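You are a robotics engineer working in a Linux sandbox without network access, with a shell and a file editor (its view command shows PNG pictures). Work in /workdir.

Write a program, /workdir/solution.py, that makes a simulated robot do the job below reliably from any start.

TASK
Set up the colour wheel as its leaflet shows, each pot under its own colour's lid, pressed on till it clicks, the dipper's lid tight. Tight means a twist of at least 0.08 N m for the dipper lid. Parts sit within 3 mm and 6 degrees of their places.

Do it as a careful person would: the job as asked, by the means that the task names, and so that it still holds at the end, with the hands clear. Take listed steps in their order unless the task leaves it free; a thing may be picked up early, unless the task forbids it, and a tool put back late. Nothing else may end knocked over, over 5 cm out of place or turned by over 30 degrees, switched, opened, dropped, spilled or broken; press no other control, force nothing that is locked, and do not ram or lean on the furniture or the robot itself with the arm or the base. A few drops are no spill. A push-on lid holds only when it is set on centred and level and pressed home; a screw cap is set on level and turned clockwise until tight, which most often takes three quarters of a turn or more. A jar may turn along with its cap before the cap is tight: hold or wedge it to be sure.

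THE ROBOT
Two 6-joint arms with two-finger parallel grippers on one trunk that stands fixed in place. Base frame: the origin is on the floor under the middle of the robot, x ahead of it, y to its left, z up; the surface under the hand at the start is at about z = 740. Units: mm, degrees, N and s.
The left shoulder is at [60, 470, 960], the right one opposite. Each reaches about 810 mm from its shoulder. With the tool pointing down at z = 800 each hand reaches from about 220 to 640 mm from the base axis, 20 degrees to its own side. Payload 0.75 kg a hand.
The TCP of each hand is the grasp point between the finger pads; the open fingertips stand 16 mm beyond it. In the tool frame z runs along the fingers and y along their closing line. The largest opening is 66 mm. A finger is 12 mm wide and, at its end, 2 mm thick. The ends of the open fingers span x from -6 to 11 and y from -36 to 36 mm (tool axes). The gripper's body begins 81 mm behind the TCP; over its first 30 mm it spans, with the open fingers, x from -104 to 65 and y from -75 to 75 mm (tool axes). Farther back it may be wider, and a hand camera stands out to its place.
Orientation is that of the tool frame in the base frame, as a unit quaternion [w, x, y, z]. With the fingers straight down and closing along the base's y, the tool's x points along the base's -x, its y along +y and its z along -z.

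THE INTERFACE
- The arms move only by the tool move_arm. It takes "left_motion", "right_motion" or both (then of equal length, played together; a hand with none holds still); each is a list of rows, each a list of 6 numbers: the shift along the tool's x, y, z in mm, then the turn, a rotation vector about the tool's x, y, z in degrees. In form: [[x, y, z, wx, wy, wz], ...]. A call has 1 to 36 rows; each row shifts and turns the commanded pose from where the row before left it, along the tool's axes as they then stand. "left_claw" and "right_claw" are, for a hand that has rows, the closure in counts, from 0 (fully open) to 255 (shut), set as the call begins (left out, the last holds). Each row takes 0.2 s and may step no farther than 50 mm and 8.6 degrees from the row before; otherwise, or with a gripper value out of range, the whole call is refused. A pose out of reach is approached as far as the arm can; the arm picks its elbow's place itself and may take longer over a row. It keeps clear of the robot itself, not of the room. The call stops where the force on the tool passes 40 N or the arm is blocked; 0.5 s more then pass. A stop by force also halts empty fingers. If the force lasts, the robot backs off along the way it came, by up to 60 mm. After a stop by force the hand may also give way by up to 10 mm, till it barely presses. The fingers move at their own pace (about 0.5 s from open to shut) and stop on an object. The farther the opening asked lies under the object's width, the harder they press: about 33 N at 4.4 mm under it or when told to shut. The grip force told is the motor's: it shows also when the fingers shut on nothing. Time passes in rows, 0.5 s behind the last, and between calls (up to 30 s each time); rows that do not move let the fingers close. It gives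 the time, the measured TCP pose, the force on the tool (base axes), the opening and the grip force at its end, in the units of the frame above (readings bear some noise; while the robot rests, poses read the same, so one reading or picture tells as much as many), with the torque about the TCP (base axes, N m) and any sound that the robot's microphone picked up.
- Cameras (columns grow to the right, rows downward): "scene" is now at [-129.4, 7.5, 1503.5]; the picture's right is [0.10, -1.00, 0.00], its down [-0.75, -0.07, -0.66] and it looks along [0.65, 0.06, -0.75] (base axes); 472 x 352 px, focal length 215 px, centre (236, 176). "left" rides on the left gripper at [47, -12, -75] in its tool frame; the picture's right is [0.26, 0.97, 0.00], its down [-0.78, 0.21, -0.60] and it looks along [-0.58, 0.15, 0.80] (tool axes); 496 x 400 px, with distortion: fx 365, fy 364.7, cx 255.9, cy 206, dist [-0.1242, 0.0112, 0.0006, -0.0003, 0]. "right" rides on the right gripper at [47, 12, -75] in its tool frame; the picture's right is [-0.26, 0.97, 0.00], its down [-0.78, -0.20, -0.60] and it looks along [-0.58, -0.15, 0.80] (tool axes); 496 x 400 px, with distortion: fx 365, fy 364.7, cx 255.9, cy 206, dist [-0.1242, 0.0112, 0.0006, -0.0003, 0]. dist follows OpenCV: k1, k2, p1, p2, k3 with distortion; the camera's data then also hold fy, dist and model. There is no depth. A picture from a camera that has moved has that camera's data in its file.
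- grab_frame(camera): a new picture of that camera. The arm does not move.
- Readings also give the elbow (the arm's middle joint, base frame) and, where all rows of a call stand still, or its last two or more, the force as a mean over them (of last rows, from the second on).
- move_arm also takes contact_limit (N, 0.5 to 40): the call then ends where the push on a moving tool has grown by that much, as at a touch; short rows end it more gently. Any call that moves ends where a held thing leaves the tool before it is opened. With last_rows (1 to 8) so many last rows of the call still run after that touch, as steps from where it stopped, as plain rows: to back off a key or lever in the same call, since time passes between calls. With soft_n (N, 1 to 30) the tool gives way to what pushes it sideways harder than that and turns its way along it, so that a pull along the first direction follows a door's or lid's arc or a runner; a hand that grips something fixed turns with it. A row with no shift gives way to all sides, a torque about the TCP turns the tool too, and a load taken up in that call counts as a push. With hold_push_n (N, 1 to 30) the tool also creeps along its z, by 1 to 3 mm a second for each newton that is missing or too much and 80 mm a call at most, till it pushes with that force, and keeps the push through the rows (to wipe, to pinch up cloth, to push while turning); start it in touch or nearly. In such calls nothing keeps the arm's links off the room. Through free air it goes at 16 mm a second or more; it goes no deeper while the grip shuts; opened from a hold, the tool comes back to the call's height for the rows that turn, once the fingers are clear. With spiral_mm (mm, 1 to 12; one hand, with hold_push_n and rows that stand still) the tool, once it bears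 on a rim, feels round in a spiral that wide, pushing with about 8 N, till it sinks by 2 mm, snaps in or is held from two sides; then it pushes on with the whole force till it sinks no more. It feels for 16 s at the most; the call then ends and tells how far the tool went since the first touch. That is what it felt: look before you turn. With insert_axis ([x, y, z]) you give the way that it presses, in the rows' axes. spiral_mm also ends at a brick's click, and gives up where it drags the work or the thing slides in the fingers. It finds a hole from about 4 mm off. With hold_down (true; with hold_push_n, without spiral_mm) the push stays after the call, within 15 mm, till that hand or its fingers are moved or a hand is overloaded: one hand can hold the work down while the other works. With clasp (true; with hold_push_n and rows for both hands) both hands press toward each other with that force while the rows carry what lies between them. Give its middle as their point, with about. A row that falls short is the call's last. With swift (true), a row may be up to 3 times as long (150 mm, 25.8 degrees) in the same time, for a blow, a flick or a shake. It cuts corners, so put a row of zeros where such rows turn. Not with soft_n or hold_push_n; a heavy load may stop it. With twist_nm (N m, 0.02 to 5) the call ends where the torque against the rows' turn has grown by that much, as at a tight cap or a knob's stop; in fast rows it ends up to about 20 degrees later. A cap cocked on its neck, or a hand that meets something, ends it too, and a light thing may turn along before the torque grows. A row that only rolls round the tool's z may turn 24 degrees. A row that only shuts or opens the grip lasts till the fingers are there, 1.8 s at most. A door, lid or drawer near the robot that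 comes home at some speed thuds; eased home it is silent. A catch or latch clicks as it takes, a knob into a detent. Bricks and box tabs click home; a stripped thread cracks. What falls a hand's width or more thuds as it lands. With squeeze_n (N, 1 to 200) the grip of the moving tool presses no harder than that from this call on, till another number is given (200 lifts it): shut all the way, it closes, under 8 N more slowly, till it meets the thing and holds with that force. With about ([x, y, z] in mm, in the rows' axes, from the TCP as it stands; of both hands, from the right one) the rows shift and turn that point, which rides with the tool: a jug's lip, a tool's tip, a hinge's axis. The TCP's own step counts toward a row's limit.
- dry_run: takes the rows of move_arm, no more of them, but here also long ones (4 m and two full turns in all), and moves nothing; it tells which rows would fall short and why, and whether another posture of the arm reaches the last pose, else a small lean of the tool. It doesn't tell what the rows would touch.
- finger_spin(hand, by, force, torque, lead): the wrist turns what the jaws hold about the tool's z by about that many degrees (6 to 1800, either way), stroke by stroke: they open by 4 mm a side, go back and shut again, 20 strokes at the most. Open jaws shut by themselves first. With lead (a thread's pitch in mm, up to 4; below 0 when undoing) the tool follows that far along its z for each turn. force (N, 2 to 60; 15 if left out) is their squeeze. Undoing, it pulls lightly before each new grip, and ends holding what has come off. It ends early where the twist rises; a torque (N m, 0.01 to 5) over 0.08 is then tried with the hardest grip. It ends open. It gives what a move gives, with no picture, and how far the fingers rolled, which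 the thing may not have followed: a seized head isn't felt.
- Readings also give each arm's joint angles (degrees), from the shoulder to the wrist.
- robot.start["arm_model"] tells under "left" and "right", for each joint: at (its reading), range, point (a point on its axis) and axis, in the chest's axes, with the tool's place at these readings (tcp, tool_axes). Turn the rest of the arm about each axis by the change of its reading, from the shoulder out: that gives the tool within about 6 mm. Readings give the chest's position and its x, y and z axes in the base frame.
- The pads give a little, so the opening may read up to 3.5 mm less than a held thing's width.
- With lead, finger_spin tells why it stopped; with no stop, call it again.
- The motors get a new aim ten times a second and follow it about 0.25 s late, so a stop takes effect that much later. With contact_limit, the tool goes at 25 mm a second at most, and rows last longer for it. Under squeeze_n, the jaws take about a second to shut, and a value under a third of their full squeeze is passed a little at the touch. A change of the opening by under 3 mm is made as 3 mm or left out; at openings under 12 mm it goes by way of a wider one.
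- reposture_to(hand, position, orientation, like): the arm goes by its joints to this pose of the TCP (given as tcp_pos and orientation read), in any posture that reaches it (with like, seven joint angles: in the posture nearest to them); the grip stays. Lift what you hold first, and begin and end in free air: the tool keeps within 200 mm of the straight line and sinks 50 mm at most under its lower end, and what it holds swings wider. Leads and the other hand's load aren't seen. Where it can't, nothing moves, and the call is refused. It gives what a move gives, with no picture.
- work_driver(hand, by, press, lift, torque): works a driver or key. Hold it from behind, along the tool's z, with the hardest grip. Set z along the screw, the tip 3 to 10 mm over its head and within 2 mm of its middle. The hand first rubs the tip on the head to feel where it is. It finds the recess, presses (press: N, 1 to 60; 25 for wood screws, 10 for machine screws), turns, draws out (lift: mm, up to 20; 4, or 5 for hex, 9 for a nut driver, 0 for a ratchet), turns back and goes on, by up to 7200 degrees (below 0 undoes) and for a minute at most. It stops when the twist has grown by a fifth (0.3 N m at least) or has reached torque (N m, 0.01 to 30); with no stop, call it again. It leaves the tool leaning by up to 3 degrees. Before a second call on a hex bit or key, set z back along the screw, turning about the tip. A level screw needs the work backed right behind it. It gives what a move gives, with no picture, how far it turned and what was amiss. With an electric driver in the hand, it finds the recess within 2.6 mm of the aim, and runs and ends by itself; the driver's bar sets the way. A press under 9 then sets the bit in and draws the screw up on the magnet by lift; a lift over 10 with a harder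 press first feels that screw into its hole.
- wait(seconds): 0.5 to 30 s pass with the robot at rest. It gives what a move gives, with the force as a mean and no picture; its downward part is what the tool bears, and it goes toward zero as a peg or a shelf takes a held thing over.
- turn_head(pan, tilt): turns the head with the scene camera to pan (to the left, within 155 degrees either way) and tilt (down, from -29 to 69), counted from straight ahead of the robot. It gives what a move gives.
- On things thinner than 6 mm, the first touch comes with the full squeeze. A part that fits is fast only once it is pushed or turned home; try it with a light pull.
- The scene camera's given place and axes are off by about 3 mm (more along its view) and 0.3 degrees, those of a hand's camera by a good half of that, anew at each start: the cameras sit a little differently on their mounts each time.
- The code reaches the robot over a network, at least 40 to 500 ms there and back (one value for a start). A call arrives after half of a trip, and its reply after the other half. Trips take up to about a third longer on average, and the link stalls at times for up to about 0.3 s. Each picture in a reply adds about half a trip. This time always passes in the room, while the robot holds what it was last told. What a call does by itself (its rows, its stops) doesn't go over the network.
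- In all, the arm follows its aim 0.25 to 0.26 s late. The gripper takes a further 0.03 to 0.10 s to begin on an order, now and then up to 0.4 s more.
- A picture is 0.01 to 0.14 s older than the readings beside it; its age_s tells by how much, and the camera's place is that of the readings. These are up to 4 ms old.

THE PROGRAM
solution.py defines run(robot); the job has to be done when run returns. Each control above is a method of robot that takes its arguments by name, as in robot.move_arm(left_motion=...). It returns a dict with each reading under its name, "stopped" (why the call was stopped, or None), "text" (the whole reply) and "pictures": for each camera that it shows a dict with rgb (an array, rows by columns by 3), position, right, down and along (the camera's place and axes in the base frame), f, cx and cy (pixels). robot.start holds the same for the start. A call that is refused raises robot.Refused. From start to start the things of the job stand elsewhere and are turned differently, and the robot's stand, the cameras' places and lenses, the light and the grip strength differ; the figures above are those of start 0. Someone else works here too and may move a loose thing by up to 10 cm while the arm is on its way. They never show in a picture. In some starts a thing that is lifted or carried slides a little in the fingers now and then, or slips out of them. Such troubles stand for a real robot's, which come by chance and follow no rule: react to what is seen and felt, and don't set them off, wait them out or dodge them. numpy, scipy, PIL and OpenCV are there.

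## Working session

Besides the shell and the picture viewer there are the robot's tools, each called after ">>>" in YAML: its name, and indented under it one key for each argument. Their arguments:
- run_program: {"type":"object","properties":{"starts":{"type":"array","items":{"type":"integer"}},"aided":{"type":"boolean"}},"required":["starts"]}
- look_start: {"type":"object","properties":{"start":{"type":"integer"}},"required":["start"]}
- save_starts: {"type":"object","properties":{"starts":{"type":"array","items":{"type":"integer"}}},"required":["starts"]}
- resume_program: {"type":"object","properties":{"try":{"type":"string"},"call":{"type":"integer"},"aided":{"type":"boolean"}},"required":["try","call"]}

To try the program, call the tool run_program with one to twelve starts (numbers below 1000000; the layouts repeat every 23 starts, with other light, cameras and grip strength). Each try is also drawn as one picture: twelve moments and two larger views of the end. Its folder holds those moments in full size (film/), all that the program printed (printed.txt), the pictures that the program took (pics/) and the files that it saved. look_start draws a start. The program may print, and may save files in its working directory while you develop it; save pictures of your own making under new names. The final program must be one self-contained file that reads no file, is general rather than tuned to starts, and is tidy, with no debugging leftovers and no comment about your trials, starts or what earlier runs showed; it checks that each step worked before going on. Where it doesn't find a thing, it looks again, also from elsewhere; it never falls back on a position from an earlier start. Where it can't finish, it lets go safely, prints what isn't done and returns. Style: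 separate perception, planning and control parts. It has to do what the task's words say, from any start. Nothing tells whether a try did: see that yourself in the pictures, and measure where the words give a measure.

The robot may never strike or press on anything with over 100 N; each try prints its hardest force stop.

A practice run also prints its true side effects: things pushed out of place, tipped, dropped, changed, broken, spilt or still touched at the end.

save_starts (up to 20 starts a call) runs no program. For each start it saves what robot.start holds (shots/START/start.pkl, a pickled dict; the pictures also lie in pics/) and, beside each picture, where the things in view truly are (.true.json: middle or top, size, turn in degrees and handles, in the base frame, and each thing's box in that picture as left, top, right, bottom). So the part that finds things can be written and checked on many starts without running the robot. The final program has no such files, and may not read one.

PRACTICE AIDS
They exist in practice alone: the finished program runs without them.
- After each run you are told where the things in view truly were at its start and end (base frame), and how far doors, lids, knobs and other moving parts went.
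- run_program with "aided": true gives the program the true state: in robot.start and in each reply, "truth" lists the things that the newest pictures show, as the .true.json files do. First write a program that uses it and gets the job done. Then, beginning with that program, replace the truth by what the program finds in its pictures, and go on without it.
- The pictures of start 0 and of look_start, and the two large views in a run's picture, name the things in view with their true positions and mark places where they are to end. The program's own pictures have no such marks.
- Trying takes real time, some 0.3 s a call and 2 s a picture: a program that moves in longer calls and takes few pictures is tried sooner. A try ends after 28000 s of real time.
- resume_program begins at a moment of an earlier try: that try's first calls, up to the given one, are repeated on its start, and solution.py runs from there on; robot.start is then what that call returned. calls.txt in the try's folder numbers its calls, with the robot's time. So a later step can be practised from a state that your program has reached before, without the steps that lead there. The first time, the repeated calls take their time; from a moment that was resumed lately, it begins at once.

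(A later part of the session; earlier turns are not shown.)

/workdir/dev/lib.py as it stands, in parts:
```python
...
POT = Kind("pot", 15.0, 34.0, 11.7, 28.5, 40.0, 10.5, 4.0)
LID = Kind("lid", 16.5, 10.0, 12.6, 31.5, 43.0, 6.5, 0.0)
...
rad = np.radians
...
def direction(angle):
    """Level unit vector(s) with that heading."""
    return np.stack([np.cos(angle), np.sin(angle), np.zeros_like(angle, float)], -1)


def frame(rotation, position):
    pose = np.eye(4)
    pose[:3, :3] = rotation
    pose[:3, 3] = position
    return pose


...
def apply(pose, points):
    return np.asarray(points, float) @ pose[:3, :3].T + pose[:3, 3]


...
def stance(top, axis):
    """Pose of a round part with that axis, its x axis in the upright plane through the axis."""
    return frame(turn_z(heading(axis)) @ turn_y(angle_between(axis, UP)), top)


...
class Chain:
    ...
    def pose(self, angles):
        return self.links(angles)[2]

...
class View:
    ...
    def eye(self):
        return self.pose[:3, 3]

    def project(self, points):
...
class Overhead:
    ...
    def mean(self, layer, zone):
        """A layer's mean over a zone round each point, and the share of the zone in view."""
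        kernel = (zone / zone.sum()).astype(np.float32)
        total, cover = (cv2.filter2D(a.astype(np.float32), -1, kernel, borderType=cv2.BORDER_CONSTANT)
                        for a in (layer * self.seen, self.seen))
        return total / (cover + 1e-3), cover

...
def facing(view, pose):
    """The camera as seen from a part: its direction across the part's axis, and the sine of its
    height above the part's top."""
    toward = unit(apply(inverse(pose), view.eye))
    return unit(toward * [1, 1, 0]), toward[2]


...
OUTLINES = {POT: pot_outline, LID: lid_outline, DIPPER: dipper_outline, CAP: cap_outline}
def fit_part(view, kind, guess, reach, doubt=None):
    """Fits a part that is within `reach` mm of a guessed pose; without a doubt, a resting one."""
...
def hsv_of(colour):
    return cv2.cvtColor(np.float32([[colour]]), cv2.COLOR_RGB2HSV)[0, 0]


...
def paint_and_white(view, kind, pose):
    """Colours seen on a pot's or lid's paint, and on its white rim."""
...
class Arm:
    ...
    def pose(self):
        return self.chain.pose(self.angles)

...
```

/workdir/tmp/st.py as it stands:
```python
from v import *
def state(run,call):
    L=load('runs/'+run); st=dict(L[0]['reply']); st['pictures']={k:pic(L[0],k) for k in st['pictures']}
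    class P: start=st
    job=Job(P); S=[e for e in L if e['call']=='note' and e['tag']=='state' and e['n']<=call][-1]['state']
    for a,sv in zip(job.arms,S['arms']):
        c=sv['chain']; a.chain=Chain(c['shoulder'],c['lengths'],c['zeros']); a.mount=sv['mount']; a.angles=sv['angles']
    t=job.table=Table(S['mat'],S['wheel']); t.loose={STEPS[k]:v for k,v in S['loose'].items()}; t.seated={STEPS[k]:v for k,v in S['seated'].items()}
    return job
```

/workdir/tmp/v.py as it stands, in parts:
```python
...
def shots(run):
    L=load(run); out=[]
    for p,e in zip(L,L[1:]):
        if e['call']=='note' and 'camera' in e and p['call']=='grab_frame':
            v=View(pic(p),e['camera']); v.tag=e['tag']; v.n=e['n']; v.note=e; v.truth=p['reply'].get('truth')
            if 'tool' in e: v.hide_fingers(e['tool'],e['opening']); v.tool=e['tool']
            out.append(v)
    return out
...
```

>>> run_program:
  starts: [23,24,25,26,28,34]
  aided: true

```text
start 23: the program ran to its end; ended at 2265 s after 1259 calls; force stops 0; side effects: none; picture: runs/032_start23/film.png
truly, at the start (base frame, mm): colour wheel disc middle [510.0, 60.0, 760.0], turned -90.0 degrees; yellow paint pot middle [450.0, 260.0, 769.0], turned -123.0 degrees; orange paint pot middle [628.0, 281.0, 769.0], turned -147.0 degrees; red paint pot middle [454.0, 404.0, 769.0], turned -104.0 degrees; pink paint pot middle [653.0, 107.0, 769.0], turned -71.0 degrees; purple paint pot middle [399.0, 198.0, 769.0], turned -167.0 degrees; blue paint pot middle [400.0, 396.0, 769.0], turned 170.0 degrees; teal paint pot middle [438.0, 317.0, 769.0], turned 11.0 degrees; green paint pot middle [344.0, 302.0, 757.0], turned 43.0 degrees; water dipper middle [639.0, 360.0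, 777.0], turned 64.0 degrees; yellow pot lid middle [326.0, -266.0, 745.0], turned -18.0 degrees; orange pot lid middle [443.0, -296.0, 757.0], turned 68.0 degrees; red pot lid middle [645.0, -132.0, 757.0], turned -36.0 degrees; pink pot lid middle [388.0, -81.0, 753.0], turned 71.0 degrees; purple pot lid middle [542.0, -81.0, 757.0], turned 103.0 degrees; blue pot lid middle [433.0, -156.0, 757.0], turned -90.0 degrees
truly, at the end (base frame, mm): colour wheel disc middle [511.0, 60.0, 760.0], turned -90.0 degrees; yellow paint pot middle [579.0, 59.0, 774.0], turned -32.0 degrees; orange paint pot middle [559.0, 12.0, 774.0], turned -165.0 degrees; red paint pot middle [510.0, -9.0, 774.0], turned 154.0 degrees; pink paint pot middle [463.0, 12.0, 774.0], turned -71.0 degrees; purple paint pot middle [286.0, 132.0, 755.0], turned -151.0 degrees; water dipper middle [511.0, 60.0, 782.0], turned -151.0 degrees; yellow pot lid middle [579.0, 59.0, 790.0], turned 36.0 degrees; orange pot lid middle [559.0, 12.0, 790.0], turned 76.0 degrees; red pot lid middle [510.0, -9.0, 790.0], turned -18.0 degrees; pink pot lid middle [375.0, 139.0, 745.0], turned 117.0 degrees; purple pot lid middle [542.0, -81.0, 757.0], turned 103.0 degrees; blue pot lid middle [462.0, 108.0, 790.0], turned -40.0 degrees; teal pot lid middle [511.0, 128.0, 790.0], turned 8.0 degrees; green pot lid middle [559.0, 108.0, 790.0], turned -166.0 degrees; dipper lid middle [511.0, 60.0, 805.0], turned -41.0 degrees
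stuck purple pot the purple pot would not go into its place
stuck pink lid the pink lid could not be found
calls 1259 cpu 86

start 24: the program ran to its end; ended at 1352 s after 913 calls; force stops 0; side effects: none; picture: runs/032_start24/film.png
truly, at the start (base frame, mm): colour wheel disc middle [510.0, 10.0, 760.0], turned -90.0 degrees; yellow paint pot middle [380.0, 12.0, 757.0], turned -96.0 degrees; orange paint pot middle [651.0, 188.0, 769.0], turned -71.0 degrees; red paint pot middle [448.0, 196.0, 769.0], turned 104.0 degrees; pink paint pot middle [569.0, 226.0, 769.0], turned -90.0 degrees; purple paint pot middle [354.0, 272.0, 757.0], turned 89.0 degrees; blue paint pot middle [440.0, 277.0, 769.0], turned -152.0 degrees; teal paint pot middle [506.0, 218.0, 769.0], turned 82.0 degrees; green paint pot middle [444.0, 347.0, 769.0], turned 143.0 degrees; water dipper middle [623.0, 329.0, 777.0], turned 30.0 degrees; yellow pot lid middle [504.0, -269.0, 757.0], turned 128.0 degrees; orange pot lid middle [374.0, -303.0, 745.0], turned 36.0 degrees; red pot lid middle [654.0, -165.0, 757.0], turned 63.0 degrees; pink pot lid middle [472.0, -154.0, 757.0], turned 1.0 degrees; purple pot lid middle [560.0, -129.0, 757.0], turned 7.0 degrees; blue pot lid middle [433.0, -206.0, 757.0], turned -90.0 degrees
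truly, at the end (base frame, mm): colour wheel disc middle [511.0, 10.0, 760.0], turned -90.0 degrees; yellow paint pot middle [579.0, 9.0, 774.0], turned -39.0 degrees; orange paint pot middle [559.0, -38.0, 774.0], turned -147.0 degrees; water dipper middle [511.0, 10.0, 782.0], turned -32.0 degrees; yellow pot lid middle [579.0, 9.0, 790.0], turned -136.0 degrees; orange pot lid middle [559.0, -38.0, 790.0], turned 117.0 degrees; red pot lid middle [511.0, -58.0, 790.0], turned 63.0 degrees; pink pot lid middle [463.0, -38.0, 790.0], turned 12.0 degrees; purple pot lid middle [443.0, 10.0, 790.0], turned 27.0 degrees; blue pot lid middle [463.0, 58.0, 790.0], turned -53.0 degrees; teal pot lid middle [511.0, 78.0, 790.0], turned -61.0 degrees; green pot lid middle [559.0, 57.0, 790.0], turned -153.0 degrees; dipper lid middle [511.0, 10.0, 805.0], turned 13.0 degrees
calls 913 cpu 46

start 25: the program ran to its end; ended at 1595 s after 1154 calls; force stops 0; side effects: none; picture: runs/032_start25/film.png
truly, at the start (base frame, mm): colour wheel disc middle [510.0, 60.0, 760.0], turned -90.0 degrees; yellow paint pot middle [501.0, 276.0, 769.0], turned -90.0 degrees; orange paint pot middle [587.0, 211.0, 769.0], turned 103.0 degrees; red paint pot middle [446.0, 207.0, 769.0], turned -98.0 degrees; pink paint pot middle [657.0, 160.0, 769.0], turned -76.0 degrees; purple paint pot middle [348.0, 334.0, 757.0], turned -104.0 degrees; blue paint pot middle [342.0, 278.0, 757.0], turned 42.0 degrees; teal paint pot middle [378.0, 219.0, 757.0], turned -46.0 degrees; green paint pot middle [427.0, 317.0, 769.0], turned 145.0 degrees; water dipper middle [533.0, 412.0, 777.0], turned 28.0 degrees; yellow pot lid middle [495.0, -223.0, 757.0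], turned -155.0 degrees; orange pot lid middle [401.0, -283.0, 757.0], turned -45.0 degrees; red pot lid middle [569.0, -156.0, 757.0], turned -90.0 degrees; pink pot lid middle [322.0, -42.0, 745.0], turned 99.0 degrees; purple pot lid middle [647.0, -109.0, 757.0], turned 147.0 degrees; blue pot lid middle [364.0, -132.0, 745.0], turned -36.0 degrees
truly, at the end (base frame, mm): colour wheel disc middle [511.0, 60.0, 760.0], turned -90.0 degrees; yellow paint pot middle [480.0, 238.0, 769.0], turned -173.0 degrees; red paint pot middle [511.0, -8.0, 774.0], turned -88.0 degrees; pink paint pot middle [697.0, 128.0, 767.0], turned 161.0 degrees; purple paint pot middle [443.0, 59.0, 774.0], turned -113.0 degrees; blue paint pot middle [463.0, 108.0, 774.0], turned 123.0 degrees; teal paint pot middle [511.0, 127.0, 774.0], turned -45.0 degrees; green paint pot middle [559.0, 108.0, 774.0], turned 103.0 degrees; water dipper middle [511.0, 59.0, 782.0], turned -30.0 degrees; yellow pot lid middle [495.0, -223.0, 757.0], turned -155.0 degrees; orange pot lid middle [559.0, 12.0, 790.0], turned 77.0 degrees; red pot lid middle [511.0, -8.0, 790.0], turned -79.0 degrees; pink pot lid middle [322.0, -42.0, 745.0], turned 99.0 degrees; purple pot lid middle [443.0, 59.0, 790.0], turned 168.0 degrees; blue pot lid middle [463.0, 108.0, 790.0], turned 5.0 degrees; teal pot lid middle [511.0, 127.0, 790.0], turned -47.0 degrees
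stuck pink pot the pink pot could not be found
stuck yellow pot the yellow pot could not be found
calls 1154 cpu 76

start 26: the program ran to its end; ended at 2864 s after 1903 calls; force stops 0; side effects: none; picture: runs/032_start26/film.png
truly, at the start (base frame, mm): colour wheel disc middle [510.0, -40.0, 760.0], turned -90.0 degrees; yellow paint pot middle [415.0, 315.0, 769.0], turned 128.0 degrees; orange paint pot middle [551.0, 138.0, 769.0], turned 114.0 degrees; red paint pot middle [370.0, 237.0, 757.0], turned -160.0 degrees; pink paint pot middle [629.0, 108.0, 769.0], turned 173.0 degrees; purple paint pot middle [351.0, 164.0, 757.0], turned 152.0 degrees; blue paint pot middle [484.0, 247.0, 769.0], turned 85.0 degrees; teal paint pot middle [473.0, 114.0, 769.0], turned 145.0 degrees; green paint pot middle [407.0, 93.0, 769.0], turned -66.0 degrees; water dipper middle [636.0, 190.0, 777.0], turned 73.0 degrees; yellow pot lid middle [399.0, -341.0, 757.0], turned 136.0 degrees; red pot lid middle [659.0, -186.0, 757.0], turned 177.0 degrees; pink pot lid middle [433.0, -190.0, 757.0], turned -90.0 degrees; purple pot lid middle [665.0, -135.0, 757.0], turned 23.0 degrees; blue pot lid middle [295.0, -191.0, 745.0], turned 151.0 degrees; teal pot lid middle [487.0, -229.0, 757.0], turned -90.0 degrees
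truly, at the end (base frame, mm): colour wheel disc middle [511.0, -40.0, 760.0], turned -90.0 degrees; yellow paint pot middle [579.0, -40.0, 774.0], turned 175.0 degrees; orange paint pot middle [559.0, -87.0, 774.0], turned 144.0 degrees; red paint pot middle [512.0, -108.0, 774.0], turned -56.0 degrees; pink paint pot middle [463.0, -87.0, 774.0], turned 123.0 degrees; purple paint pot middle [443.0, -40.0, 774.0], turned 173.0 degrees; blue paint pot middle [463.0, 8.0, 774.0], turned 77.0 degrees; teal paint pot middle [511.0, 28.0, 774.0], turned 136.0 degrees; green paint pot middle [559.0, 8.0, 774.0], turned -35.0 degrees; water dipper middle [511.0, -39.0, 782.0], turned 31.0 degrees; yellow pot lid middle [481.0, -188.0, 765.0], turned 178.0 degrees; orange pot lid middle [559.0, -87.0, 790.0], turned 99.0 degrees; red pot lid middle [527.0, -150.0, 766.0], turned 150.0 degrees; pink pot lid middle [463.0, -87.0, 790.0], turned -89.0 degrees; purple pot lid middle [524.0, -76.0, 775.0], turned 124.0 degrees; blue pot lid middle [463.0, 8.0, 790.0], turned 145.0 degrees
stuck teal lid the teal lid could not be found
stuck purple lid the purple lid could not be found
stuck red lid the red lid would not go into its place
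stuck yellow lid the yellow lid would not go into its place
calls 1903 cpu 122

start 28: the program ran to its end; ended at 2176 s after 1406 calls; force stops 0; side effects: none; picture: runs/032_start28/film.png
truly, at the start (base frame, mm): colour wheel disc middle [510.0, 10.0, 760.0], turned -90.0 degrees; yellow paint pot middle [347.0, 256.0, 757.0], turned 26.0 degrees; orange paint pot middle [617.0, 220.0, 769.0], turned -144.0 degrees; red paint pot middle [353.0, 315.0, 757.0], turned -146.0 degrees; pink paint pot middle [664.0, 131.0, 769.0], turned -143.0 degrees; purple paint pot middle [443.0, 271.0, 769.0], turned -157.0 degrees; blue paint pot middle [419.0, 344.0, 769.0], turned 31.0 degrees; teal paint pot middle [447.0, 159.0, 769.0], turned -163.0 degrees; green paint pot middle [482.0, 372.0, 769.0], turned -104.0 degrees; water dipper middle [521.0, 306.0, 777.0], turned -79.0 degrees; yellow pot lid middle [429.0, -306.0, 757.0], turned -165.0 degrees; orange pot lid middle [497.0, -340.0, 757.0], turned 32.0 degrees; red pot lid middle [581.0, -147.0, 757.0], turned -178.0 degrees; pink pot lid middle [446.0, -183.0, 757.0], turned 31.0 degrees; purple pot lid middle [647.0, -191.0, 757.0], turned -172.0 degrees; blue pot lid middle [339.0, -177.0, 745.0], turned -149.0 degrees
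truly, at the end (base frame, mm): colour wheel disc middle [511.0, 10.0, 760.0], turned -90.0 degrees; red paint pot middle [515.0, -57.0, 779.0], turned 138.0 degrees; pink paint pot middle [651.0, -19.0, 767.0], turned -143.0 degrees; blue paint pot middle [463.0, 58.0, 774.0], turned 24.0 degrees; water dipper middle [511.0, 10.0, 782.0], turned -91.0 degrees; yellow pot lid middle [579.0, 10.0, 790.0], turned 153.0 degrees; orange pot lid middle [559.0, -39.0, 790.0], turned 23.0 degrees; red pot lid middle [556.0, -132.0, 757.0], turned -145.0 degrees; pink pot lid middle [446.0, -183.0, 757.0], turned 31.0 degrees; purple pot lid middle [443.0, 10.0, 790.0], turned -142.0 degrees; blue pot lid middle [324.0, -192.0, 745.0], turned 90.0 degrees; teal pot lid middle [511.0, 77.0, 790.0], turned -78.0 degrees; green pot lid middle [559.0, 57.0, 790.0], turned -47.0 degrees; dipper lid middle [511.0, 10.0, 805.0], turned 128.0 degrees
stuck pink pot no hand can take the pink pot to its place
stuck blue lid the blue lid could not be found
stuck red lid the red lid could not be found
calls 1406 cpu 95

start 34: the program ran to its end; ended at 2024 s after 1416 calls; force stops 0; side effects: wheel lid blue on the floor; picture: runs/032_start34/film.png
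truly, at the start (base frame, mm): colour wheel disc middle [510.0, -40.0, 760.0], turned -90.0 degrees; yellow paint pot middle [430.0, 212.0, 769.0], turned -128.0 degrees; orange paint pot middle [653.0, -22.0, 769.0], turned -75.0 degrees; red paint pot middle [344.0, 249.0, 757.0], turned 178.0 degrees; pink paint pot middle [630.0, 95.0, 769.0], turned -126.0 degrees; purple paint pot middle [367.0, 130.0, 755.0], turned 90.0 degrees; blue paint pot middle [421.0, 274.0, 769.0], turned 4.0 degrees; teal paint pot middle [367.0, -150.0, 757.0], turned 37.0 degrees; green paint pot middle [460.0, 342.0, 769.0], turned 162.0 degrees; water dipper middle [633.0, 292.0, 777.0], turned -105.0 degrees; yellow pot lid middle [342.0, -361.0, 745.0], turned -26.0 degrees; orange pot lid middle [457.0, -406.0, 757.0], turned -20.0 degrees; red pot lid middle [664.0, -212.0, 757.0], turned -57.0 degrees; pink pot lid middle [433.0, -190.0, 757.0], turned -90.0 degrees; purple pot lid middle [592.0, -219.0, 757.0], turned -144.0 degrees; blue pot lid middle [433.0, -256.0, 757.0], turned -90.0 degrees
truly, at the end (base frame, mm): colour wheel disc middle [511.0, -39.0, 760.0], turned -90.0 degrees; yellow paint pot middle [579.0, -39.0, 774.0], turned 125.0 degrees; orange paint pot middle [559.0, -88.0, 774.0], turned 78.0 degrees; red paint pot middle [511.0, -107.0, 774.0], turned 128.0 degrees; purple paint pot middle [443.0, -39.0, 774.0], turned -7.0 degrees; blue paint pot middle [463.0, 9.0, 774.0], turned -45.0 degrees; teal paint pot middle [512.0, 29.0, 774.0], turned 56.0 degrees; green paint pot middle [559.0, 8.0, 774.0], turned 172.0 degrees; water dipper middle [511.0, -39.0, 782.0], turned -152.0 degrees; yellow pot lid middle [579.0, -39.0, 790.0], turned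 -106.0 degrees; orange pot lid middle [559.0, -88.0, 790.0], turned -29.0 degrees; red pot lid middle [511.0, -107.0, 790.0], turned -56.0 degrees; pink pot lid middle [463.0, -87.0, 790.0], turned -69.0 degrees; purple pot lid middle [443.0, -39.0, 790.0], turned -10.0 degrees; teal pot lid middle [512.0, 29.0, 790.0], turned 179.0 degrees; green pot lid middle [559.0, 8.0, 790.0], turned -11.0 degrees
stuck blue lid the blue lid would not go into its place
calls 1416 cpu 89
```

```bash
cd /workdir && python3 tmp/sum.py -b runs/032_* | sed 's/low [-0-9.]* //g; s/note //g' | cut -c1-330
```

```text
032_start23 80 dipper: P(0.0,L,16) DROP dipper [583.5 230.3 866.5] ([602.0, 329.0, 775.0], 91, 23.0) SLIP P(12.7,L,45,via) LOCATE_LYING_DIPPER-NO P(0.1,L,16) 
181 dipper lid: P(5.1,R,31) DROP dipper lid [ 587.3 -113.1  854.3] SLIP P(5.2,R,31) WIG 1.14 sF sF sF sF sF sF sT 
320 orange pot: P(3.1,L,27) DROP orange pot [614.2 121.9 855.3] ([665.0, 203.0, 769.0], 0, -154.0) SLIP P(3.0,L,27) 
357 yellow pot: P(2.2,L,22) DROP yellow pot [534.2 126.2 863.2] ([464.0, 192.0, 767.0], 90, -90.0) SLIP TRI-NO LOCATE_CLOSELY-NO P(18.5,L,55,via) P(1.6,L,22) WIG 1.42 
427 green pot: P(0.9,L,16) DROP green pot [509.3 149.2 860.2] ([415.0, 231.0, 767.0], 90, 60.0) SLIP TRI-NO LOCATE_CLOSELY-NO P(inf,None,None) MAKE_ROOM P(6.6,L,-90,via) P(4.2,L,0,via) P(4.2,L,0,via) P(6.6,L,-90,via) P(12.6,L,55,via) P(0.0,L,16) WIG 0.68 
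534 teal pot: P(0.0,L,8) DROP teal pot [467.2 242.5 860.3] ([437.0, 315.0, 769.0], 0, 12.0) SLIP P(0.0,L,8) 
597 purple pot: P(0.0,L,8) DROP purple pot [402.   39.8 859.4] ([286.0, 132.0, 755.0], 90, -151.0) SLIP P(13.8,R,-46,via) PICK-NO P(13.8,R,-46,via) PICK-NO P(13.8,R,-46,via) PICK-NO P(13.8,R,-46,via) PICK-NO P(13.8,R,-46,via) PICK-NO P(13.8,R,-46,via) PICK-NO P(13.8,R,-46,via) PICK-NO P(13.8,R,-46,via) PICK-NO P(13.8,R,-46,via) 
708 green lid: P(4.0,R,8,via) DROP green lid [368.9   9.4 843.8] SLIP P(0.8,L,22) WIG 2.11   
770 teal lid: P(4.8,L,31) !thud  DROP teal lid [399.4 -69.8 848.5] SLIP P(4.7,L,31)   
887 pink lid: P(1.2,R,22) DROP pink lid [451.3  -1.2 847.2] ([357.0, 141.0, 757.0], 92, 28.0) SLIP TRI-NO LOCATE_CLOSELY-NO STUCK the pink lid could not be found ([375.0, 139.0, 745.0], 180, 117.0) 
1149 orange lid: P(6.2,R,31) DROP orange lid [ 499.  -131.3  848.9] ([475.0, -170.0, 757.0], 0, 116.0) SLIP P(5.9,R,31)   
1187 yellow lid: P(5.6,R,0,via) DROP yellow lid [339.  -98.9 843.5] ([330.0, -200.0, 745.0], 0, -13.0) SLIP P(5.6,R,8,via) P(1.5,L,22)  
032_start24 109 dipper lid: P(1.0,R,22) DROP dipper lid [530.1 -85.3 859.4] SLIP TRI-NO LOCATE_CLOSELY-NO P(1.1,R,22) WIG 1.65 sF sF sF sF sF sT 
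209 pink pot: P(0.7,L,22) DROP pink pot [482.   11.4 862.2] ([515.0, 94.0, 786.0], 0, -95.0) SLIP TRI-NO LOCATE_CLOSELY-NO TRI P(0.7,L,22) 
255 red pot: P(4.1,L,0,via) DROP red pot [391.4 116.4 859.4] ([447.0, 196.0, 769.0], 0, 104.0) SLIP P(4.1,L,0,via) P(0.1,R,16) 
314 orange pot: P(6.3,L,22,via) DROP orange pot [561.3 139.4 861.7] ([651.0, 187.0, 769.0], 0, -71.0) SLIP P(6.3,L,22,via) P(1.2,R,22) 
370 yellow pot: P(7.1,L,31) 
399 green pot: P(1.4,L,22) DROP green pot [553.3  69.9 859.7] ([509.0, 145.0, 767.0], 90, 60.0) SLIP TRI-NO LOCATE_CLOSELY-NO P(6.8,L,-90,via) P(13.3,L,55,via) P(0.6,L,22) WIG 1.50 
604 teal lid: P(4.0,R,0,via) DROP teal lid [350.7  11.9 841. ] ([342.0, -63.0, 745.0], 0, -82.0) SLIP P(0.0,L,16)   
651 blue lid: P(2.3,R,22) DROP blue lid [446.2 -41.7 843.2] ([438.0, -140.0, 757.0], 0, -97.0) SLIP TRI-NO LOCATE_CLOSELY-NO P(1.9,R,22) WIG 1.74   
741 pink lid: P(0.0,R,16) DROP pink lid [461.6 -64.7 846.8] ([472.0, -154.0, 757.0], 0, 1.0) SLIP TRI-NO LOCATE_CLOSELY-NO P(0.0,R,16)   
787 red lid: P(2.0,R,27) DROP red lid [ 577.2 -110.8  845.6] ([654.0, -166.0, 757.0], 0, 63.0) SLIP P(2.0,R,27)   
859 yellow lid: P(9.9,R,0,via) P(5.9,L,31)  
032_start25 109 dipper lid: P(4.9,R,31) DROP dipper lid [590.6 -84.5 849.6] SLIP P(5.0,R,31) WIG 3.32 sF sF sF sF sF sF sT 
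207 pink pot: P(2.1,L,27) DROP pink pot [529.4  65.6 862.2] ([687.0, 131.0, 767.0], 90, 161.0) SLIP TRI-NO LOCATE_CLOSELY-NO STUCK the pink pot could not be found ([697.0, 128.0, 767.0], 90, 161.0) 
435 red pot: P(1.7,L,22) DROP red pot [465.5 126.9 863.5] ([444.0, 207.0, 769.0], 0, -98.0) SLIP TRI-NO LOCATE_CLOSELY-NO P(1.7,L,22) 
482 orange pot: P(2.9,L,27) DROP orange pot [555.   30.  861.5] ([571.0, 111.0, 786.0], 0, 93.0) SLIP TRI-NO LOCATE_CLOSELY-NO TRI P(2.8,L,27) 
526 yellow pot: P(1.7,L,22) DROP yellow pot [547.4 132.6 860.3] ([479.0, 238.0, 769.0], 180, -173.0) SLIP TRI-NO LOCATE_CLOSELY-NO STUCK the yellow pot could not be found ([479.0, 238.0, 769.0], 180, -173.0) 
714 green pot: P(0.6,L,16) DROP green pot [551.5 114.7 862.8] ([512.0, 182.0, 769.0], 0, 145.0) SLIP TRI-NO LOCATE_CLOSELY-NO P(0.1,L,16) 
779 blue pot: P(0.0,L,0) DROP blue pot [424.3 164.9 859.4] ([352.0, 249.0, 755.0], 90, 55.0) SLIP P(6.7,L,-90,via) P(12.5,L,55,via) P(0.0,L,0) 
929 teal lid: P(4.0,R,8,via) DROP teal lid [421.2 -61.6 843.3] SLIP P(4.0,R,8,via) P(0.0,L,8)   
1102 orange lid: P(6.2,R,31) DROP orange lid [ 433.  -210.6  846. ] ([415.0, -255.0, 757.0], 0, -34.0) SLIP P(6.2,R,31)  
032_start26 117 dipper lid: P(0.2,R,16) DROP dipper lid [ 556.3 -157.   859.4] SLIP P(0.2,R,16) WIG 1.20 sF sF sF sF sF sF sT 
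211 pink pot: P(5.3,L,31) DROP pink pot [464.8 -72.7 861.1] ([556.0, 108.0, 767.0], 90, 83.0) SLIP TRI-NO LOCATE_CLOSELY-NO P(inf,None,None) MAKE_ROOM P(7.9,L,-75,via) P(4.6,L,16,via) P(4.6,L,16,via) P(7.9,L,-75,via) P(12.9,L,45,via) P(0.0,R,0) 
399 red pot: P(4.0,L,0,via) DROP red pot [309.1  37.4 856.8] ([321.0, 127.0, 755.0], 90, -177.0) SLIP P(13.7,L,105,via) PICK-NO P(14.2,L,105,via) P(12.9,L,45,via) P(0.0,R,8) WIG 0.27 
511 yellow pot: P(6.8,L,8,via) PICK-NO P(6.9,L,8,via) DROP yellow pot [375.5  41.9 860.1] ([325.0, 280.0, 755.0], 89, 60.0) SLIP P(7.2,L,75,via) P(14.8,L,50,via) P(2.4,R,27) 
701 purple pot: P(1.1,L,22) DROP purple pot [381.1  97.1 861.1] ([354.0, 168.0, 757.0], 0, 152.0) SLIP P(1.1,L,22) 
768 teal lid: P(3.1,R,27) DROP teal lid [498.8 -60.7 846.6] ([490.0, -184.0, 757.0], 180, 73.0) SLIP TRI-NO LOCATE_CLOSELY-NO STUCK the teal lid could not be found ([490.0, -184.0, 757.0], 180, 73.0) 
978 blue lid: P(1.1,R,16) DROP blue lid [455.9  -0.9 850.5] ([300.0, -40.0, 745.0], 0, 115.0) SLIP TRI-NO LOCATE_CLOSELY-NO P(0.0,L,16) WIG 2.46   
1050 purple lid: P(6.7,R,31) DROP purple lid [439.7 -47.7 852.1] ([508.0, -89.0, 785.0], 55, -132.0) SLIP TRI-NO LOCATE_CLOSELY-NO STUCK the purple lid could not be found 
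1326 red lid: P(1.7,R,22) WIG 8.84 INSERT-NO WIG 7.06 INSERT-NO WIG 6.73 INSERT-NO FIND_WHEEL TRI INSPECT-NO TRI P(0.0,R,16) PICK-NO TRI P(0.0,R,16) FIND_WHEEL TRI INSPECT-NO TRI P(0.0,R,16) FIND_WHEEL TRI INSPECT-NO TRI P(0.0,R,16) FIND_WHEEL TRI INSPECT-NO TRI P(0.1,R,16) FIND_WHEEL TRI INSPECT-NO TRI P(1.0,R,22) FIND_WHEEL TR
1759 orange lid: P(0.4,R,16) DROP orange lid [ 557.2 -113.8  850.7] ([538.0, -196.0, 757.0], 0, 88.0) SLIP TRI-NO LOCATE_CLOSELY-NO P(0.3,R,16)   
1811 yellow lid: P(3.8,R,27) DROP yellow lid [ 517.5 -136.3  847.9] ([481.0, -188.0, 765.0], 33, 178.0) SLIP TRI-NO LOCATE_CLOSELY-NO P(3.0,R,27) PICK-NO P(3.0,R,27) PICK-NO P(3.0,R,27) PICK-NO P(3.0,R,27) PICK-NO P(3.0,R,27) PICK-NO P(3.0,R,27) PICK-NO P(3.0,R,27) PICK-NO P(3.0,R,27) PICK-NO P(3.0,R,27) PICK-NO P(3.0,R,27) PICK
032_start28 80 dipper: P(0.8,L,22) DROP dipper [517.6 207.1 871. ] ([519.0, 306.0, 777.0], 0, -80.0) SLIP LOCATE_LYING_DIPPER-NO P(0.8,L,22) FIND_WHEEL LOCATE_LYING_DIPPER-NO TRI INSPECT-NO LOCATE_LYING_DIPPER-NO TRI P(1.8,L,27) 
216 dipper lid: P(1.4,R,22) DROP dipper lid [ 547.7 -138.8  860.1] SLIP P(1.4,R,22) WIG 2.09 sF sF sF sF sF sT 
301 pink pot: P(8.1,L,35) DROP pink pot [512.9   4.4 864.6] ([651.0, -19.0, 767.0], 90, -143.0) SLIP TRI-NO LOCATE_CLOSELY-NO P(inf,None,None) MAKE_ROOM P(inf,None,None) P(inf,None,None) P(inf,None,None) STUCK no hand can take the pink pot to its place ([651.0, -19.0, 767.0], 90, -143.0) 
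420 yellow pot: P(12.4,L,35) DROP yellow pot [546.2  45.2 863.8] ([320.0, 119.0, 757.0], 82, -114.0) SLIP TRI-NO LOCATE_CLOSELY-NO P(6.8,L,-90,via) P(22.7,L,50,via) P(10.9,L,35) 
596 blue pot: P(0.0,L,8) DROP blue pot [476.4  78.2 860. ] ([451.0, 167.0, 769.0], 0, 24.0) SLIP TRI-NO LOCATE_CLOSELY-NO P(0.0,L,8) 
728 teal lid: P(4.0,R,8,via) DROP teal lid [374.2 -11.3 843.6] SLIP P(0.5,L,22)   
775 blue lid: P(3.1,R,22) DROP blue lid [405.6 -62.6 845.2] ([324.0, -192.0, 745.0], 180, 90.0) SLIP STUCK the blue lid could not be found ([324.0, -192.0, 745.0], 180, 90.0) 
989 red lid: P(0.0,R,16) DROP red lid [522.5 -61.5 848.3] ([556.0, -132.0, 757.0], 180, -145.0) SLIP TRI-NO LOCATE_CLOSELY-NO TRI P(0.2,R,22) PICK-NO TRI P(0.2,R,22) PICK-NO TRI P(0.2,R,22) PICK-NO TRI P(0.2,R,22) PICK-NO TRI-NO LOCATE_CLOSELY-NO TRI P(0.2,R,22) PICK-NO TRI P(0.2,R,22) FIND_WHEEL TRI-NO LOCATE_CLOSELY-NO STUCK t
1349 yellow lid: P(11.3,R,35) DROP yellow lid [548.8 -55.3 847.3] ([522.0, -130.0, 757.0], 0, 123.0) SLIP TRI-NO LOCATE_CLOSELY-NO P(10.8,R,35)  
032_start34 FIND_WHEEL P(27.3,R,55,via) PICK-NO P(31.2,L,55,via) 
107 dipper: P(3.6,L,27) DROP dipper [607.5 216.3 870. ] ([632.0, 292.0, 777.0], 0, -105.0) SLIP LOCATE_LYING_DIPPER-NO P(3.5,L,27) 
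163 dipper lid: P(0.4,R,22) DROP dipper lid [ 563.8 -177.4  860.7] SLIP P(0.4,R,22) WIG 0.90 sF sF sF sF sF sT 
252 pink pot: P(6.1,L,31) DROP pink pot [527.1 -14.3 860.6] ([569.0, 35.0, 786.0], 0, -118.0) SLIP TRI-NO LOCATE_CLOSELY-NO TRI P(5.5,L,31) 
343 orange pot: P(0.4,R,22) DROP orange pot [553.8 -75.1 858.9] ([307.0, -58.0, 755.0], 91, 54.0) SLIP TRI-NO LOCATE_CLOSELY-NO TRI-NO LOCATE_CLOSELY-NO LOCATE-NO TRI-NO LOCATE_CLOSELY-NO P(7.6,R,-90,via) P(13.4,R,55,via) P(0.4,R,22) WIG 1.64 
561 yellow pot: P(8.7,L,0,via) DROP yellow pot [383.8  74.6 858.2] ([408.0, 157.0, 769.0], 0, -135.0) SLIP P(8.7,L,0,via) P(4.7,R,27) CHECK_SEAT-NO FIND_WHEEL SEAT-NO P(5.8,R,31) WIG 1.79 
649 green pot: P(4.6,L,27) SEAT-NO P(4.3,L,27) WIG 3.62 
866 teal lid: P(4.2,R,27) DROP teal lid [510.  -26.7 848.7] ([430.0, -152.0, 757.0], 0, -161.0) SLIP TRI-NO LOCATE_CLOSELY-NO P(4.2,R,27)   
934 blue lid: P(0.9,R,16) DROP blue lid [472.3   0.4 848.4] ([297.0, -339.0, 757.0], 90, -114.0) SLIP !thud  TRI-NO LOCATE_CLOSELY-NO TRI P(0.2,L,22) FIND_WHEEL TRI INSPECT-NO TRI P(0.2,L,22) FIND_WHEEL TRI INSPECT-NO TRI P(0.2,L,22) PICK-NO TRI P(0.2,L,22) PICK-NO TRI P(0.2,L,22) PICK-NO TRI P(0.2,L,22) WIG 2.50 FIND_WHEEL TRI 
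1198 purple lid: P(0.0,R,16) DROP purple lid [486.4 -78.3 850.4] ([537.0, -151.0, 766.0], 37, -141.0) SLIP TRI-NO LOCATE_CLOSELY-NO TRI P(0.8,R,16)   
1358 yellow lid: P(5.0,R,27) DROP yellow lid [ 512.1 -128.7  849.8] ([465.0, -200.0, 757.0], 0, -74.0) SLIP TRI-NO LOCATE_CLOSELY-NO P(4.1,R,27)  
```

```bash
cd /workdir && f(){ awk -v a=$2 -v b=$3 '$1>=a && $1<=b' runs/$1/trace.txt | grep -E "recognise|triang|plan|pick|lower|insert|wiggl|seat|wheel" | cut -c1-190 | head -$4; echo; }; f 032_start23 605 625 8; f 032_start26 1820 1850 8; f 032_start28 1000 1030 5; f 032_start34 78 95 9; f 032_start34 940 975 4; f 032_start34 590 680 32
```

```text
 605    < pick L purple pot [ 1.  -1.7  2.4]<172.0@-60 = True
 605    > seat L
 609    < recognise purple pot [400.6  40.9 786. ]<0.0@-48 = None ([286.0, 132.0, 755.0], 90, -151.0)
 611    < recognise purple pot [400.6  40.9 786. ]<0.0@-48 = None ([286.0, 132.0, 755.0], 90, -151.0)
 613    < recognise purple pot [292.1 117.  755. ]<90.0@-61 = [292.1 117.  755. ]<90.1@-61 ([286.0, 132.0, 755.0], 90, -151.0)
 613    plan purple pot [292.1 117.  755. ]<90.1@-61 Move(13.8 R lean -46 goal [ 294.4 -140.2  774. ]<0.0@0)
 618    < recognise purple pot [292.1 117.  755. ]<90.1@-61 = None ([286.0, 132.0, 755.0], 90, -151.0)
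 618    < pick R purple pot [-9.2  0.  -2. ]<134.0@-0 = False

1828    < triangulate yellow lid [ 519.  -136.2  762. ]<0.0@-11 = None ([481.0, -188.0, 765.0], 33, 178.0)
1830    < recognise yellow lid [ 519.  -136.2  762. ]<0.0@-11 = None ([481.0, -188.0, 765.0], 33, 178.0)
1832    < recognise yellow lid [ 519.  -136.2  762. ]<0.0@-11 = None ([481.0, -188.0, 765.0], 33, 178.0)
1834    < recognise yellow lid [ 519.  -136.2  762. ]<0.0@-11 = None ([481.0, -188.0, 765.0], 33, 178.0)
1836    < recognise yellow lid [ 481.4 -190.5  762. ]<0.0@63 = [ 481.5 -190.4  762. ]<0.0@67 ([481.0, -188.0, 765.0], 33, 178.0)
1836    plan yellow lid [ 481.5 -190.4  762. ]<0.0@67 Move(3.0 R lean 27 goal None)
1839    < recognise yellow lid [ 481.5 -190.4  762. ]<0.0@67 = None ([481.0, -188.0, 765.0], 33, 178.0)
1839    < pick R yellow lid [-3.  -0.  10.5]<153.0@0 = False

1005    < triangulate red lid [522.7 -61.4 762. ]<0.0@122 = None ([556.0, -132.0, 757.0], 180, -145.0)
1007    < recognise red lid [522.7 -61.4 762. ]<0.0@122 = None ([556.0, -132.0, 757.0], 180, -145.0)
1009    < recognise red lid [522.7 -61.4 762. ]<0.0@122 = None ([556.0, -132.0, 757.0], 180, -145.0)
1011    < recognise red lid [522.7 -61.4 762. ]<0.0@122 = None ([556.0, -132.0, 757.0], 180, -145.0)
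1013    < recognise red lid [522.7 -61.4 762. ]<0.0@122 = None ([556.0, -132.0, 757.0], 180, -145.0)

  82   < recognise orange pot [662.2 -16.  786. ]<0.0@145 = [663.5 -20.7 786.1]<0.0@156 ([653.0, -22.0, 769.0], 0, -75.0)
  82   plan orange pot [663.5 -20.7 786.1]<0.0@156 Move(27.3 R lean 55 goal [295.8  49.1 774. ]<0.0@0)
  85   < recognise orange pot [663.5 -20.7 786.1]<0.0@156 = None ([689.0, 68.0, 769.0], 0, -83.0)
  85   < pick R orange pot [-8.1 -6.8  2. ]<125.0@40 = False
  88   < recognise orange pot [697.6  75.3 786. ]<0.0@-153 = [697.6  75.2 786.1]<0.1@-153 ([689.0, 68.0, 769.0], 0, -83.0)
  88   plan orange pot [697.6  75.2 786.1]<0.1@-153 Move(31.2 L lean 55 goal [345.8  48.3 774. ]<0.0@0)
  93   < recognise orange pot [697.6  75.2 786.1]<0.1@-153 = [701.3  73.4 786.2]<0.1@167 ([689.0, 68.0, 769.0], 0, -83.0)

 944    < pick R blue lid [-0.3 -0.3 10.5]<164.0@50 = True
 944    > seat R
 956    < triangulate blue lid [471.9   0.1 762. ]<0.0@68 = None ([249.0, -1043.0, 5.0], 180, 18.0)
 958    < recognise blue lid [471.9   0.1 762. ]<0.0@68 = None ([249.0, -1043.0, 5.0], 180, 18.0)

 595    < recognise yellow pot [345.7   8.6 774. ]<0.0@0 = [345.1   6.6 774. ]<0.0@-58 ([339.0, 2.0, 757.0], 0, -166.0)
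 595    plan yellow pot [345.1   6.6 774. ]<0.0@-58 Move(4.7 R lean 27 goal None)
 600    < recognise yellow pot [345.1   6.6 774. ]<0.0@-58 = [345.8   7.3 774.1]<0.1@-100 ([339.0, 2.0, 757.0], 0, -166.0)
 602    < pick R yellow pot [-0.2 -1.2  2.9]<153.0@80 = True
 602    > seat R
 606     < recognise yellow pot [583.5 -32.2 842.1]<0.5@-104 = [583.2 -33.  842.8]<1.3@-140 ([575.0, -30.0, 824.0], 0, 146.0)
 606     wheel False [0. 0. 0.] 0.0
 606     < check_seat R = False
 609     wheel True [0.9 1.5 0.5] -0.2
 609     < find_wheel R = [517.8 -33.5 769.4]<0.0@-29
 609    < seat = False
 612     < recognise yellow pot [344.1   8.7 817.2]<0.2@-118 = [344.3   9.7 816.6]<0.3@88 ([338.0, 5.0, 800.0], 1, -175.0)
 615     < lower R [344.4   7.5 778.3]<153.7@70 = -0.23
 621    < recognise yellow pot [346.3   9.3 774. ]<0.0@0 = [346.8  10.6 774. ]<0.0@66 ([340.0, 5.0, 757.0], 0, -175.0)
 621    plan yellow pot [346.8  10.6 774. ]<0.0@66 Move(5.8 R lean 31 goal None)
 624    < recognise yellow pot [346.8  10.6 774. ]<0.0@66 = [346.6  11.2 774.3]<0.1@-91 ([340.0, 5.0, 757.0], 0, -175.0)
 627    < pick R yellow pot [-0.  -1.9  2.9]<149.0@90 = True
 627    > seat R
 631     < recognise yellow pot [579.2 -32.8 836.4]<0.7@-9 = [577.5 -34.  836.7]<0.7@-132 ([572.0, -39.0, 818.0], 0, 115.0)
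 631     wheel True [ 0.5 -1.  -0.6] 0.2
 631     < check_seat R = True
 641     < lower R [585.4 -33.4 795.3]<150.4@30 8.50 = 6.84
 644     < wiggled = 1.79
 645     < recognise yellow pot [586.4 -33.4 795.9]<0.1@-15 = [586.9 -33.  795.8]<1.8@32 ([580.0, -39.0, 778.0], 3, 126.0)
 645     < insert R [586.1 -32.8 795.3]<150.4@30 8.50 = True
 648    < seat = True
 649   wheel True [-0.3 -0.3 -0.4] 0.4
 649   < recognise yellow pot [585.9 -33.  790.4]<0.1@113 [3.  3.  3.  0.1 0.1 0. ] = [585.4 -34.6 791.3]<0.3@89 ([579.0, -40.0, 774.0], 0, 126.0)
 653    < recognise green pot [463.1 345.8 786.1]<0.0@-114 = [463.6 345.6 786.1]<0.0@-121 ([460.0, 342.0, 769.0], 0, 162.0)
 653    plan green pot [463.6 345.6 786.1]<0.0@-121 Move(4.6 L lean 27 goal None)
 656    < recognise green pot [463.6 345.6 786.1]<0.0@-121 = [465.  346.  786.3]<0.0@138 ([460.0, 342.0, 769.0], 0, 162.0)
 661    < pick L green pot [-0.6  1.   2.9]<153.0@-60 = True
```

```bash
cd /workdir && cat > tmp/q4.py <<'E'
from st import *
def one(run,n,pose,kind):
    v=[v for v in shots('runs/'+run) if v.n==n][0]
    f=fit_part(v,kind,pose,4.0); print(run,n,f.in_view,f.matched,f.pose[:3,3],facing(v,pose)[1])
    im=v.image[...,::-1].astype(np.uint8).copy()
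    for p in v.project(apply(pose,OUTLINES[kind](v,pose).points)): cv2.circle(im,tuple(np.round(p*16).astype(int)),10,(0,0,255),-1,cv2.LINE_AA,4)
    return im
a=one('032_start23',618,stance(np.array([292.1,117,755]),direction(rad(-61))),POT)
g=frame(np.eye(3),[481.5,-190.4,762])
b=one('032_start26',1836,g,LID); c=one('032_start26',1839,g,LID)
cv2.imwrite('tmp/a.png',np.hstack([a,b,c]))
E
python3 tmp/q4.py; grep -h "triangulate" runs/032_start28/trace.txt runs/032_start34/trace.txt | grep -E "red lid|blue lid" | grep -v "= None" | cut -c1-170 | sed -n '1,3p;8,11p'; grep -B3 -m1 "triangulate red lid.*= \[" runs/032_start28/trace.txt | cut -c1-170; awk '$1>=661 && $1<=690' runs/032_start34/trace.txt | cut -c1-170 | head -12
```

```text
032_start23 618 64 64 [293.13 114.86 754.95] 0.8358671514852304
032_start26 1836 48 37 [ 481.6  -190.3   761.99] 0.9803867986029494
032_start26 1839 48 13 [ 482.03 -191.23  761.99] 0.7321052222440597
1029    < triangulate red lid [530.5 -58.7 762. ]<0.0@-148 = [518.4 -60.2 789.7]<6.6@54 ([556.0, -132.0, 757.0], 180, -145.0)
1042    < triangulate red lid [518.9 -60.4 788.3]<5.4@33 = [519.3 -61.6 789.9]<6.8@21 ([556.0, -132.0, 757.0], 180, -145.0)
1055    < triangulate red lid [519.6 -60.7 788.5]<5.8@23 = [519.8 -60.  788.2]<7.3@67 ([556.0, -132.0, 757.0], 180, -145.0)
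 988   < triangulate blue lid [469.5  14.  796.4]<0.1@-179 = [469.9  13.5 789.3]<5.2@-51 ([249.0, -1043.0, 5.0], 180, 18.0)
 994    < triangulate blue lid [469.9  13.5 789.3]<5.2@-51 = [469.9  14.3 789.4]<5.6@-32 ([249.0, -1043.0, 5.0], 180, 18.0)
1018   < triangulate blue lid [469.4  14.1 796.3]<0.1@-130 = [469.9  13.2 789.1]<5.7@-64 ([249.0, -1043.0, 5.0], 180, 18.0)
1024    < triangulate blue lid [469.9  13.2 789.1]<5.7@-64 = [469.8  14.  789.4]<5.3@-35 ([249.0, -1043.0, 5.0], 180, 18.0)
1019    < recognise red lid [522.7 -61.4 762. ]<0.0@122 = None ([556.0, -132.0, 757.0], 180, -145.0)
1021    < recognise red lid [522.7 -61.4 762. ]<0.0@122 = None ([556.0, -132.0, 757.0], 180, -145.0)
1023    < recognise red lid [522.7 -61.4 762. ]<0.0@122 = [530.5 -58.7 762. ]<0.0@-148 ([556.0, -132.0, 757.0], 180, -145.0)
1029    < triangulate red lid [530.5 -58.7 762. ]<0.0@-148 = [518.4 -60.2 789.7]<6.6@54 ([556.0, -132.0, 757.0], 180, -145.0)
 661    < pick L green pot [-0.6  1.   2.9]<153.0@-60 = True
 661    > seat L
 665     < recognise green pot [564.2  17.7 833.4]<0.3@-113 = [563.3  18.1 835.1]<1.2@150 ([557.0, 12.0, 817.0], 1, 174.0)
 665     < hover L [565.   14.5 794.3]<153.1@-50 = 
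 665     wheel True [1.  0.2 1. ] -0.8
 665     < check_seat L = True
 665    < seat = False
 665    > set_down L None
 669     < recognise green pot [346.7  11.8 818.4]<0.7@-156 = [346.5  12.6 818.9]<1.0@-130 ([339.0, 8.0, 803.0], 1, 143.0)
 669     < hover L [345.8   7.3 775.8]<154.4@-81 = 
 672     < settle L [346.    6.5 781.8]<153.9@-82 [17.   0.  30.4] = [-1.6 -0.3 -0.1]
 673     < lower L [346.    6.5 775.3]<153.9@-82 = 0.90
```

View /workdir/tmp/a.png

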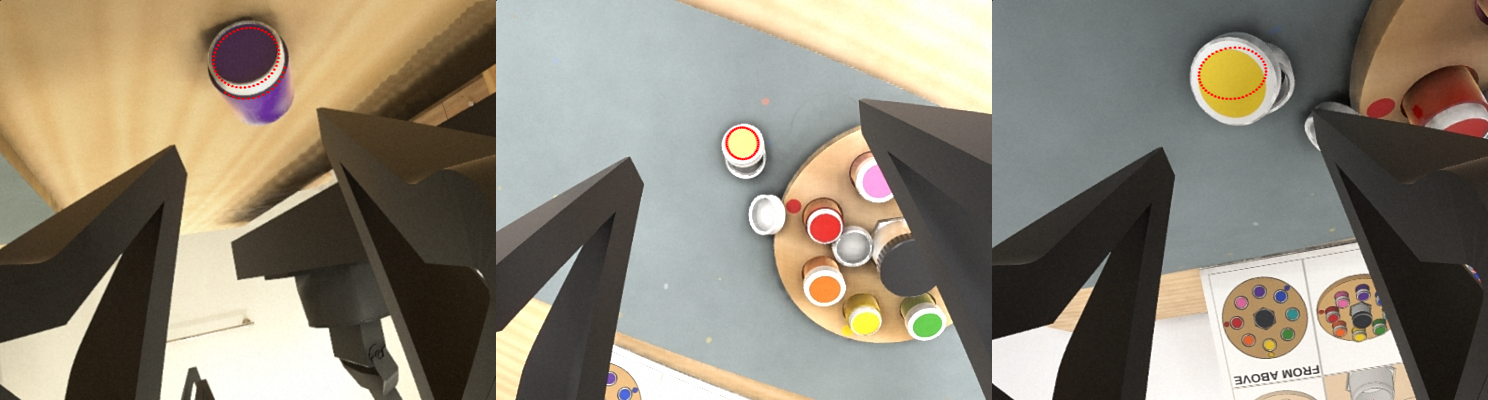

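```bash
cd /workdir && cat > tmp/q5.py <<'E'
from st import *
v=[v for v in shots('runs/032_start23') if v.n==618][0]
p=fit_part(v,POT,stance(np.array([292.1,117,755]),direction(rad(-61))),4.0).pose
c=paint_and_white(v,POT,p); print(c[0].mean(0),hsv_of(c[0].mean(0)),np.median(c[1],0))
E
python3 tmp/q5.py; awk '$1>=323 && $1<=440' runs/029_start7/trace.txt | grep -E "recognise|triang|plan|pick|lower|insert|wiggl|settle" | cut -c1-180 | sed -n 8,40p
```

```text
[69.07 43.41 63.5 ] [313.03   0.37  69.07] [162.42 140.98 107.42]
 339     < settle L [351.7  -1.4 783.5]<158.7@-60 [12.   0.1 34.5] = [-1.  -1.5 -0.1]
 340     < lower L [351.7  -1.4 777. ]<158.7@-60 = 1.91
 346    < recognise orange pot [352.9  -2.8 774. ]<0.0@0 = [357.   -1.6 774. ]<0.0@111 ([354.0, 0.0, 757.0], 0, 168.0)
 346    plan orange pot [357.   -1.6 774. ]<0.0@111 Move(0.3 R lean 22 goal None)
 351    < recognise orange pot [357.   -1.6 774. ]<0.0@111 = [356.8   0.9 774. ]<0.0@33 ([354.0, 0.0, 757.0], 0, 168.0)
 353    < settle R [356.7   0.6 776.8]<158.0@60 [ 3.2  0.  16.5] = [-0.3  0.9 -0.1]
 354    < pick R orange pot [-0.2 -0.3  2.8]<158.0@60 = True
 358     < recognise orange pot [565.8 -85.7 834. ]<0.1@94 = [565.7 -86.  833.7]<0.9@-139 ([563.0, -83.0, 818.0], 0, 158.0)
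 363     < settle R [564.3 -92.6 809.3]<159.9@49 [11.8  0.2 35.9] = [-0.5  0.6 -0.9]
 367     < settle R [564.3 -92.6 805.3]<159.9@49 [11.8  0.2 35.9] = [ 1.5  1.1 -0.1]
 368     < lower R [564.3 -92.6 795.8]<159.9@49 11.00 = 3.65
 368     < insert R [565.1 -92.1 795.8]<159.9@49 11.00 = True
 372   < recognise orange pot [566.2 -91.1 790.6]<0.1@9 [3.  3.  3.  0.1 0.1 0. ] = [564.5 -94.3 791.9]<6.9@-110 ([563.0, -89.0, 776.0], 7, 158.0)
 380   < triangulate orange pot [564.5 -94.3 791.9]<6.9@-110 = [563.7 -94.3 792.7]<7.2@-103 ([563.0, -89.0, 776.0], 7, 158.0)
 386    < triangulate orange pot [563.7 -94.3 792.7]<7.2@-103 = [563.9 -94.4 792.9]<6.9@-107 ([563.0, -89.0, 776.0], 7, 158.0)
 386    plan orange pot [563.9 -94.4 792.9]<6.9@-107 Move(0.7 R lean 22 goal None)
 389    < recognise orange pot [563.9 -94.4 792.9]<6.9@-107 = [565.3 -94.1 793.3]<7.2@-114 ([563.0, -89.0, 776.0], 7, 158.0)
 391    < settle R [564.9 -94.6 796.1]<151.3@46 [ 3.2  0.  16.5] = [0.2 0.7 1.2]
 392    < pick R orange pot [-0.2 -0.2  2.8]<158.0@40 = True
 396     < recognise orange pot [567.7 -90.2 837. ]<0.4@171 = [567.6 -90.3 836.3]<0.3@-160 ([564.0, -86.0, 818.0], 1, 168.0)
 403     < settle R [567.5 -92.  809.3]<158.2@51 [13.8 -0.2 35. ] = [-0.5  0.3  0.6]
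 407     < settle R [567.5 -92.  805.3]<158.2@51 [13.8 -0.2 35. ] = [-0.  -0.2  0.5]
 408     < lower R [567.5 -92.  795.8]<158.2@51 11.00 = 7.94
 415     < wiggled = 7.18
 416     < recognise orange pot [568.3 -90.  799.4]<0.4@-123 = [568.6 -89.7 799.1]<0.2@-107 ([566.0, -87.0, 783.0], 1, 168.0)
 416     < insert R [568.2 -91.5 795.8]<158.2@51 11.00 = True
 420   < recognise orange pot [567.2 -90.7 790.4]<0.1@73 [3.  3.  3.  0.1 0.1 0. ] = None ([567.0, -85.0, 777.0], 17, 168.0)
 428   < triangulate orange pot [566.8 -89.6 790.9]<0.1@-54 = [571.7 -85.6 793.7]<17.5@38 ([567.0, -85.0, 777.0], 17, 168.0)
 434    < triangulate orange pot [571.7 -85.6 793.7]<17.5@38 = [572.1 -85.6 793.7]<17.9@38 ([567.0, -85.0, 777.0], 17, 168.0)
 434    plan orange pot [572.1 -85.6 793.7]<17.9@38 Move(6.1 R lean 31 goal None)
 436    < recognise orange pot [572.1 -85.6 793.7]<17.9@38 = [572.7 -85.6 793.1]<17.6@39 ([567.0, -85.0, 777.0], 17, 168.0)
 440    < settle R [572.  -86.3 796.5]<166.6@41 [ 3.2  0.  16.5] = [0.9 0.6 1.7]
```

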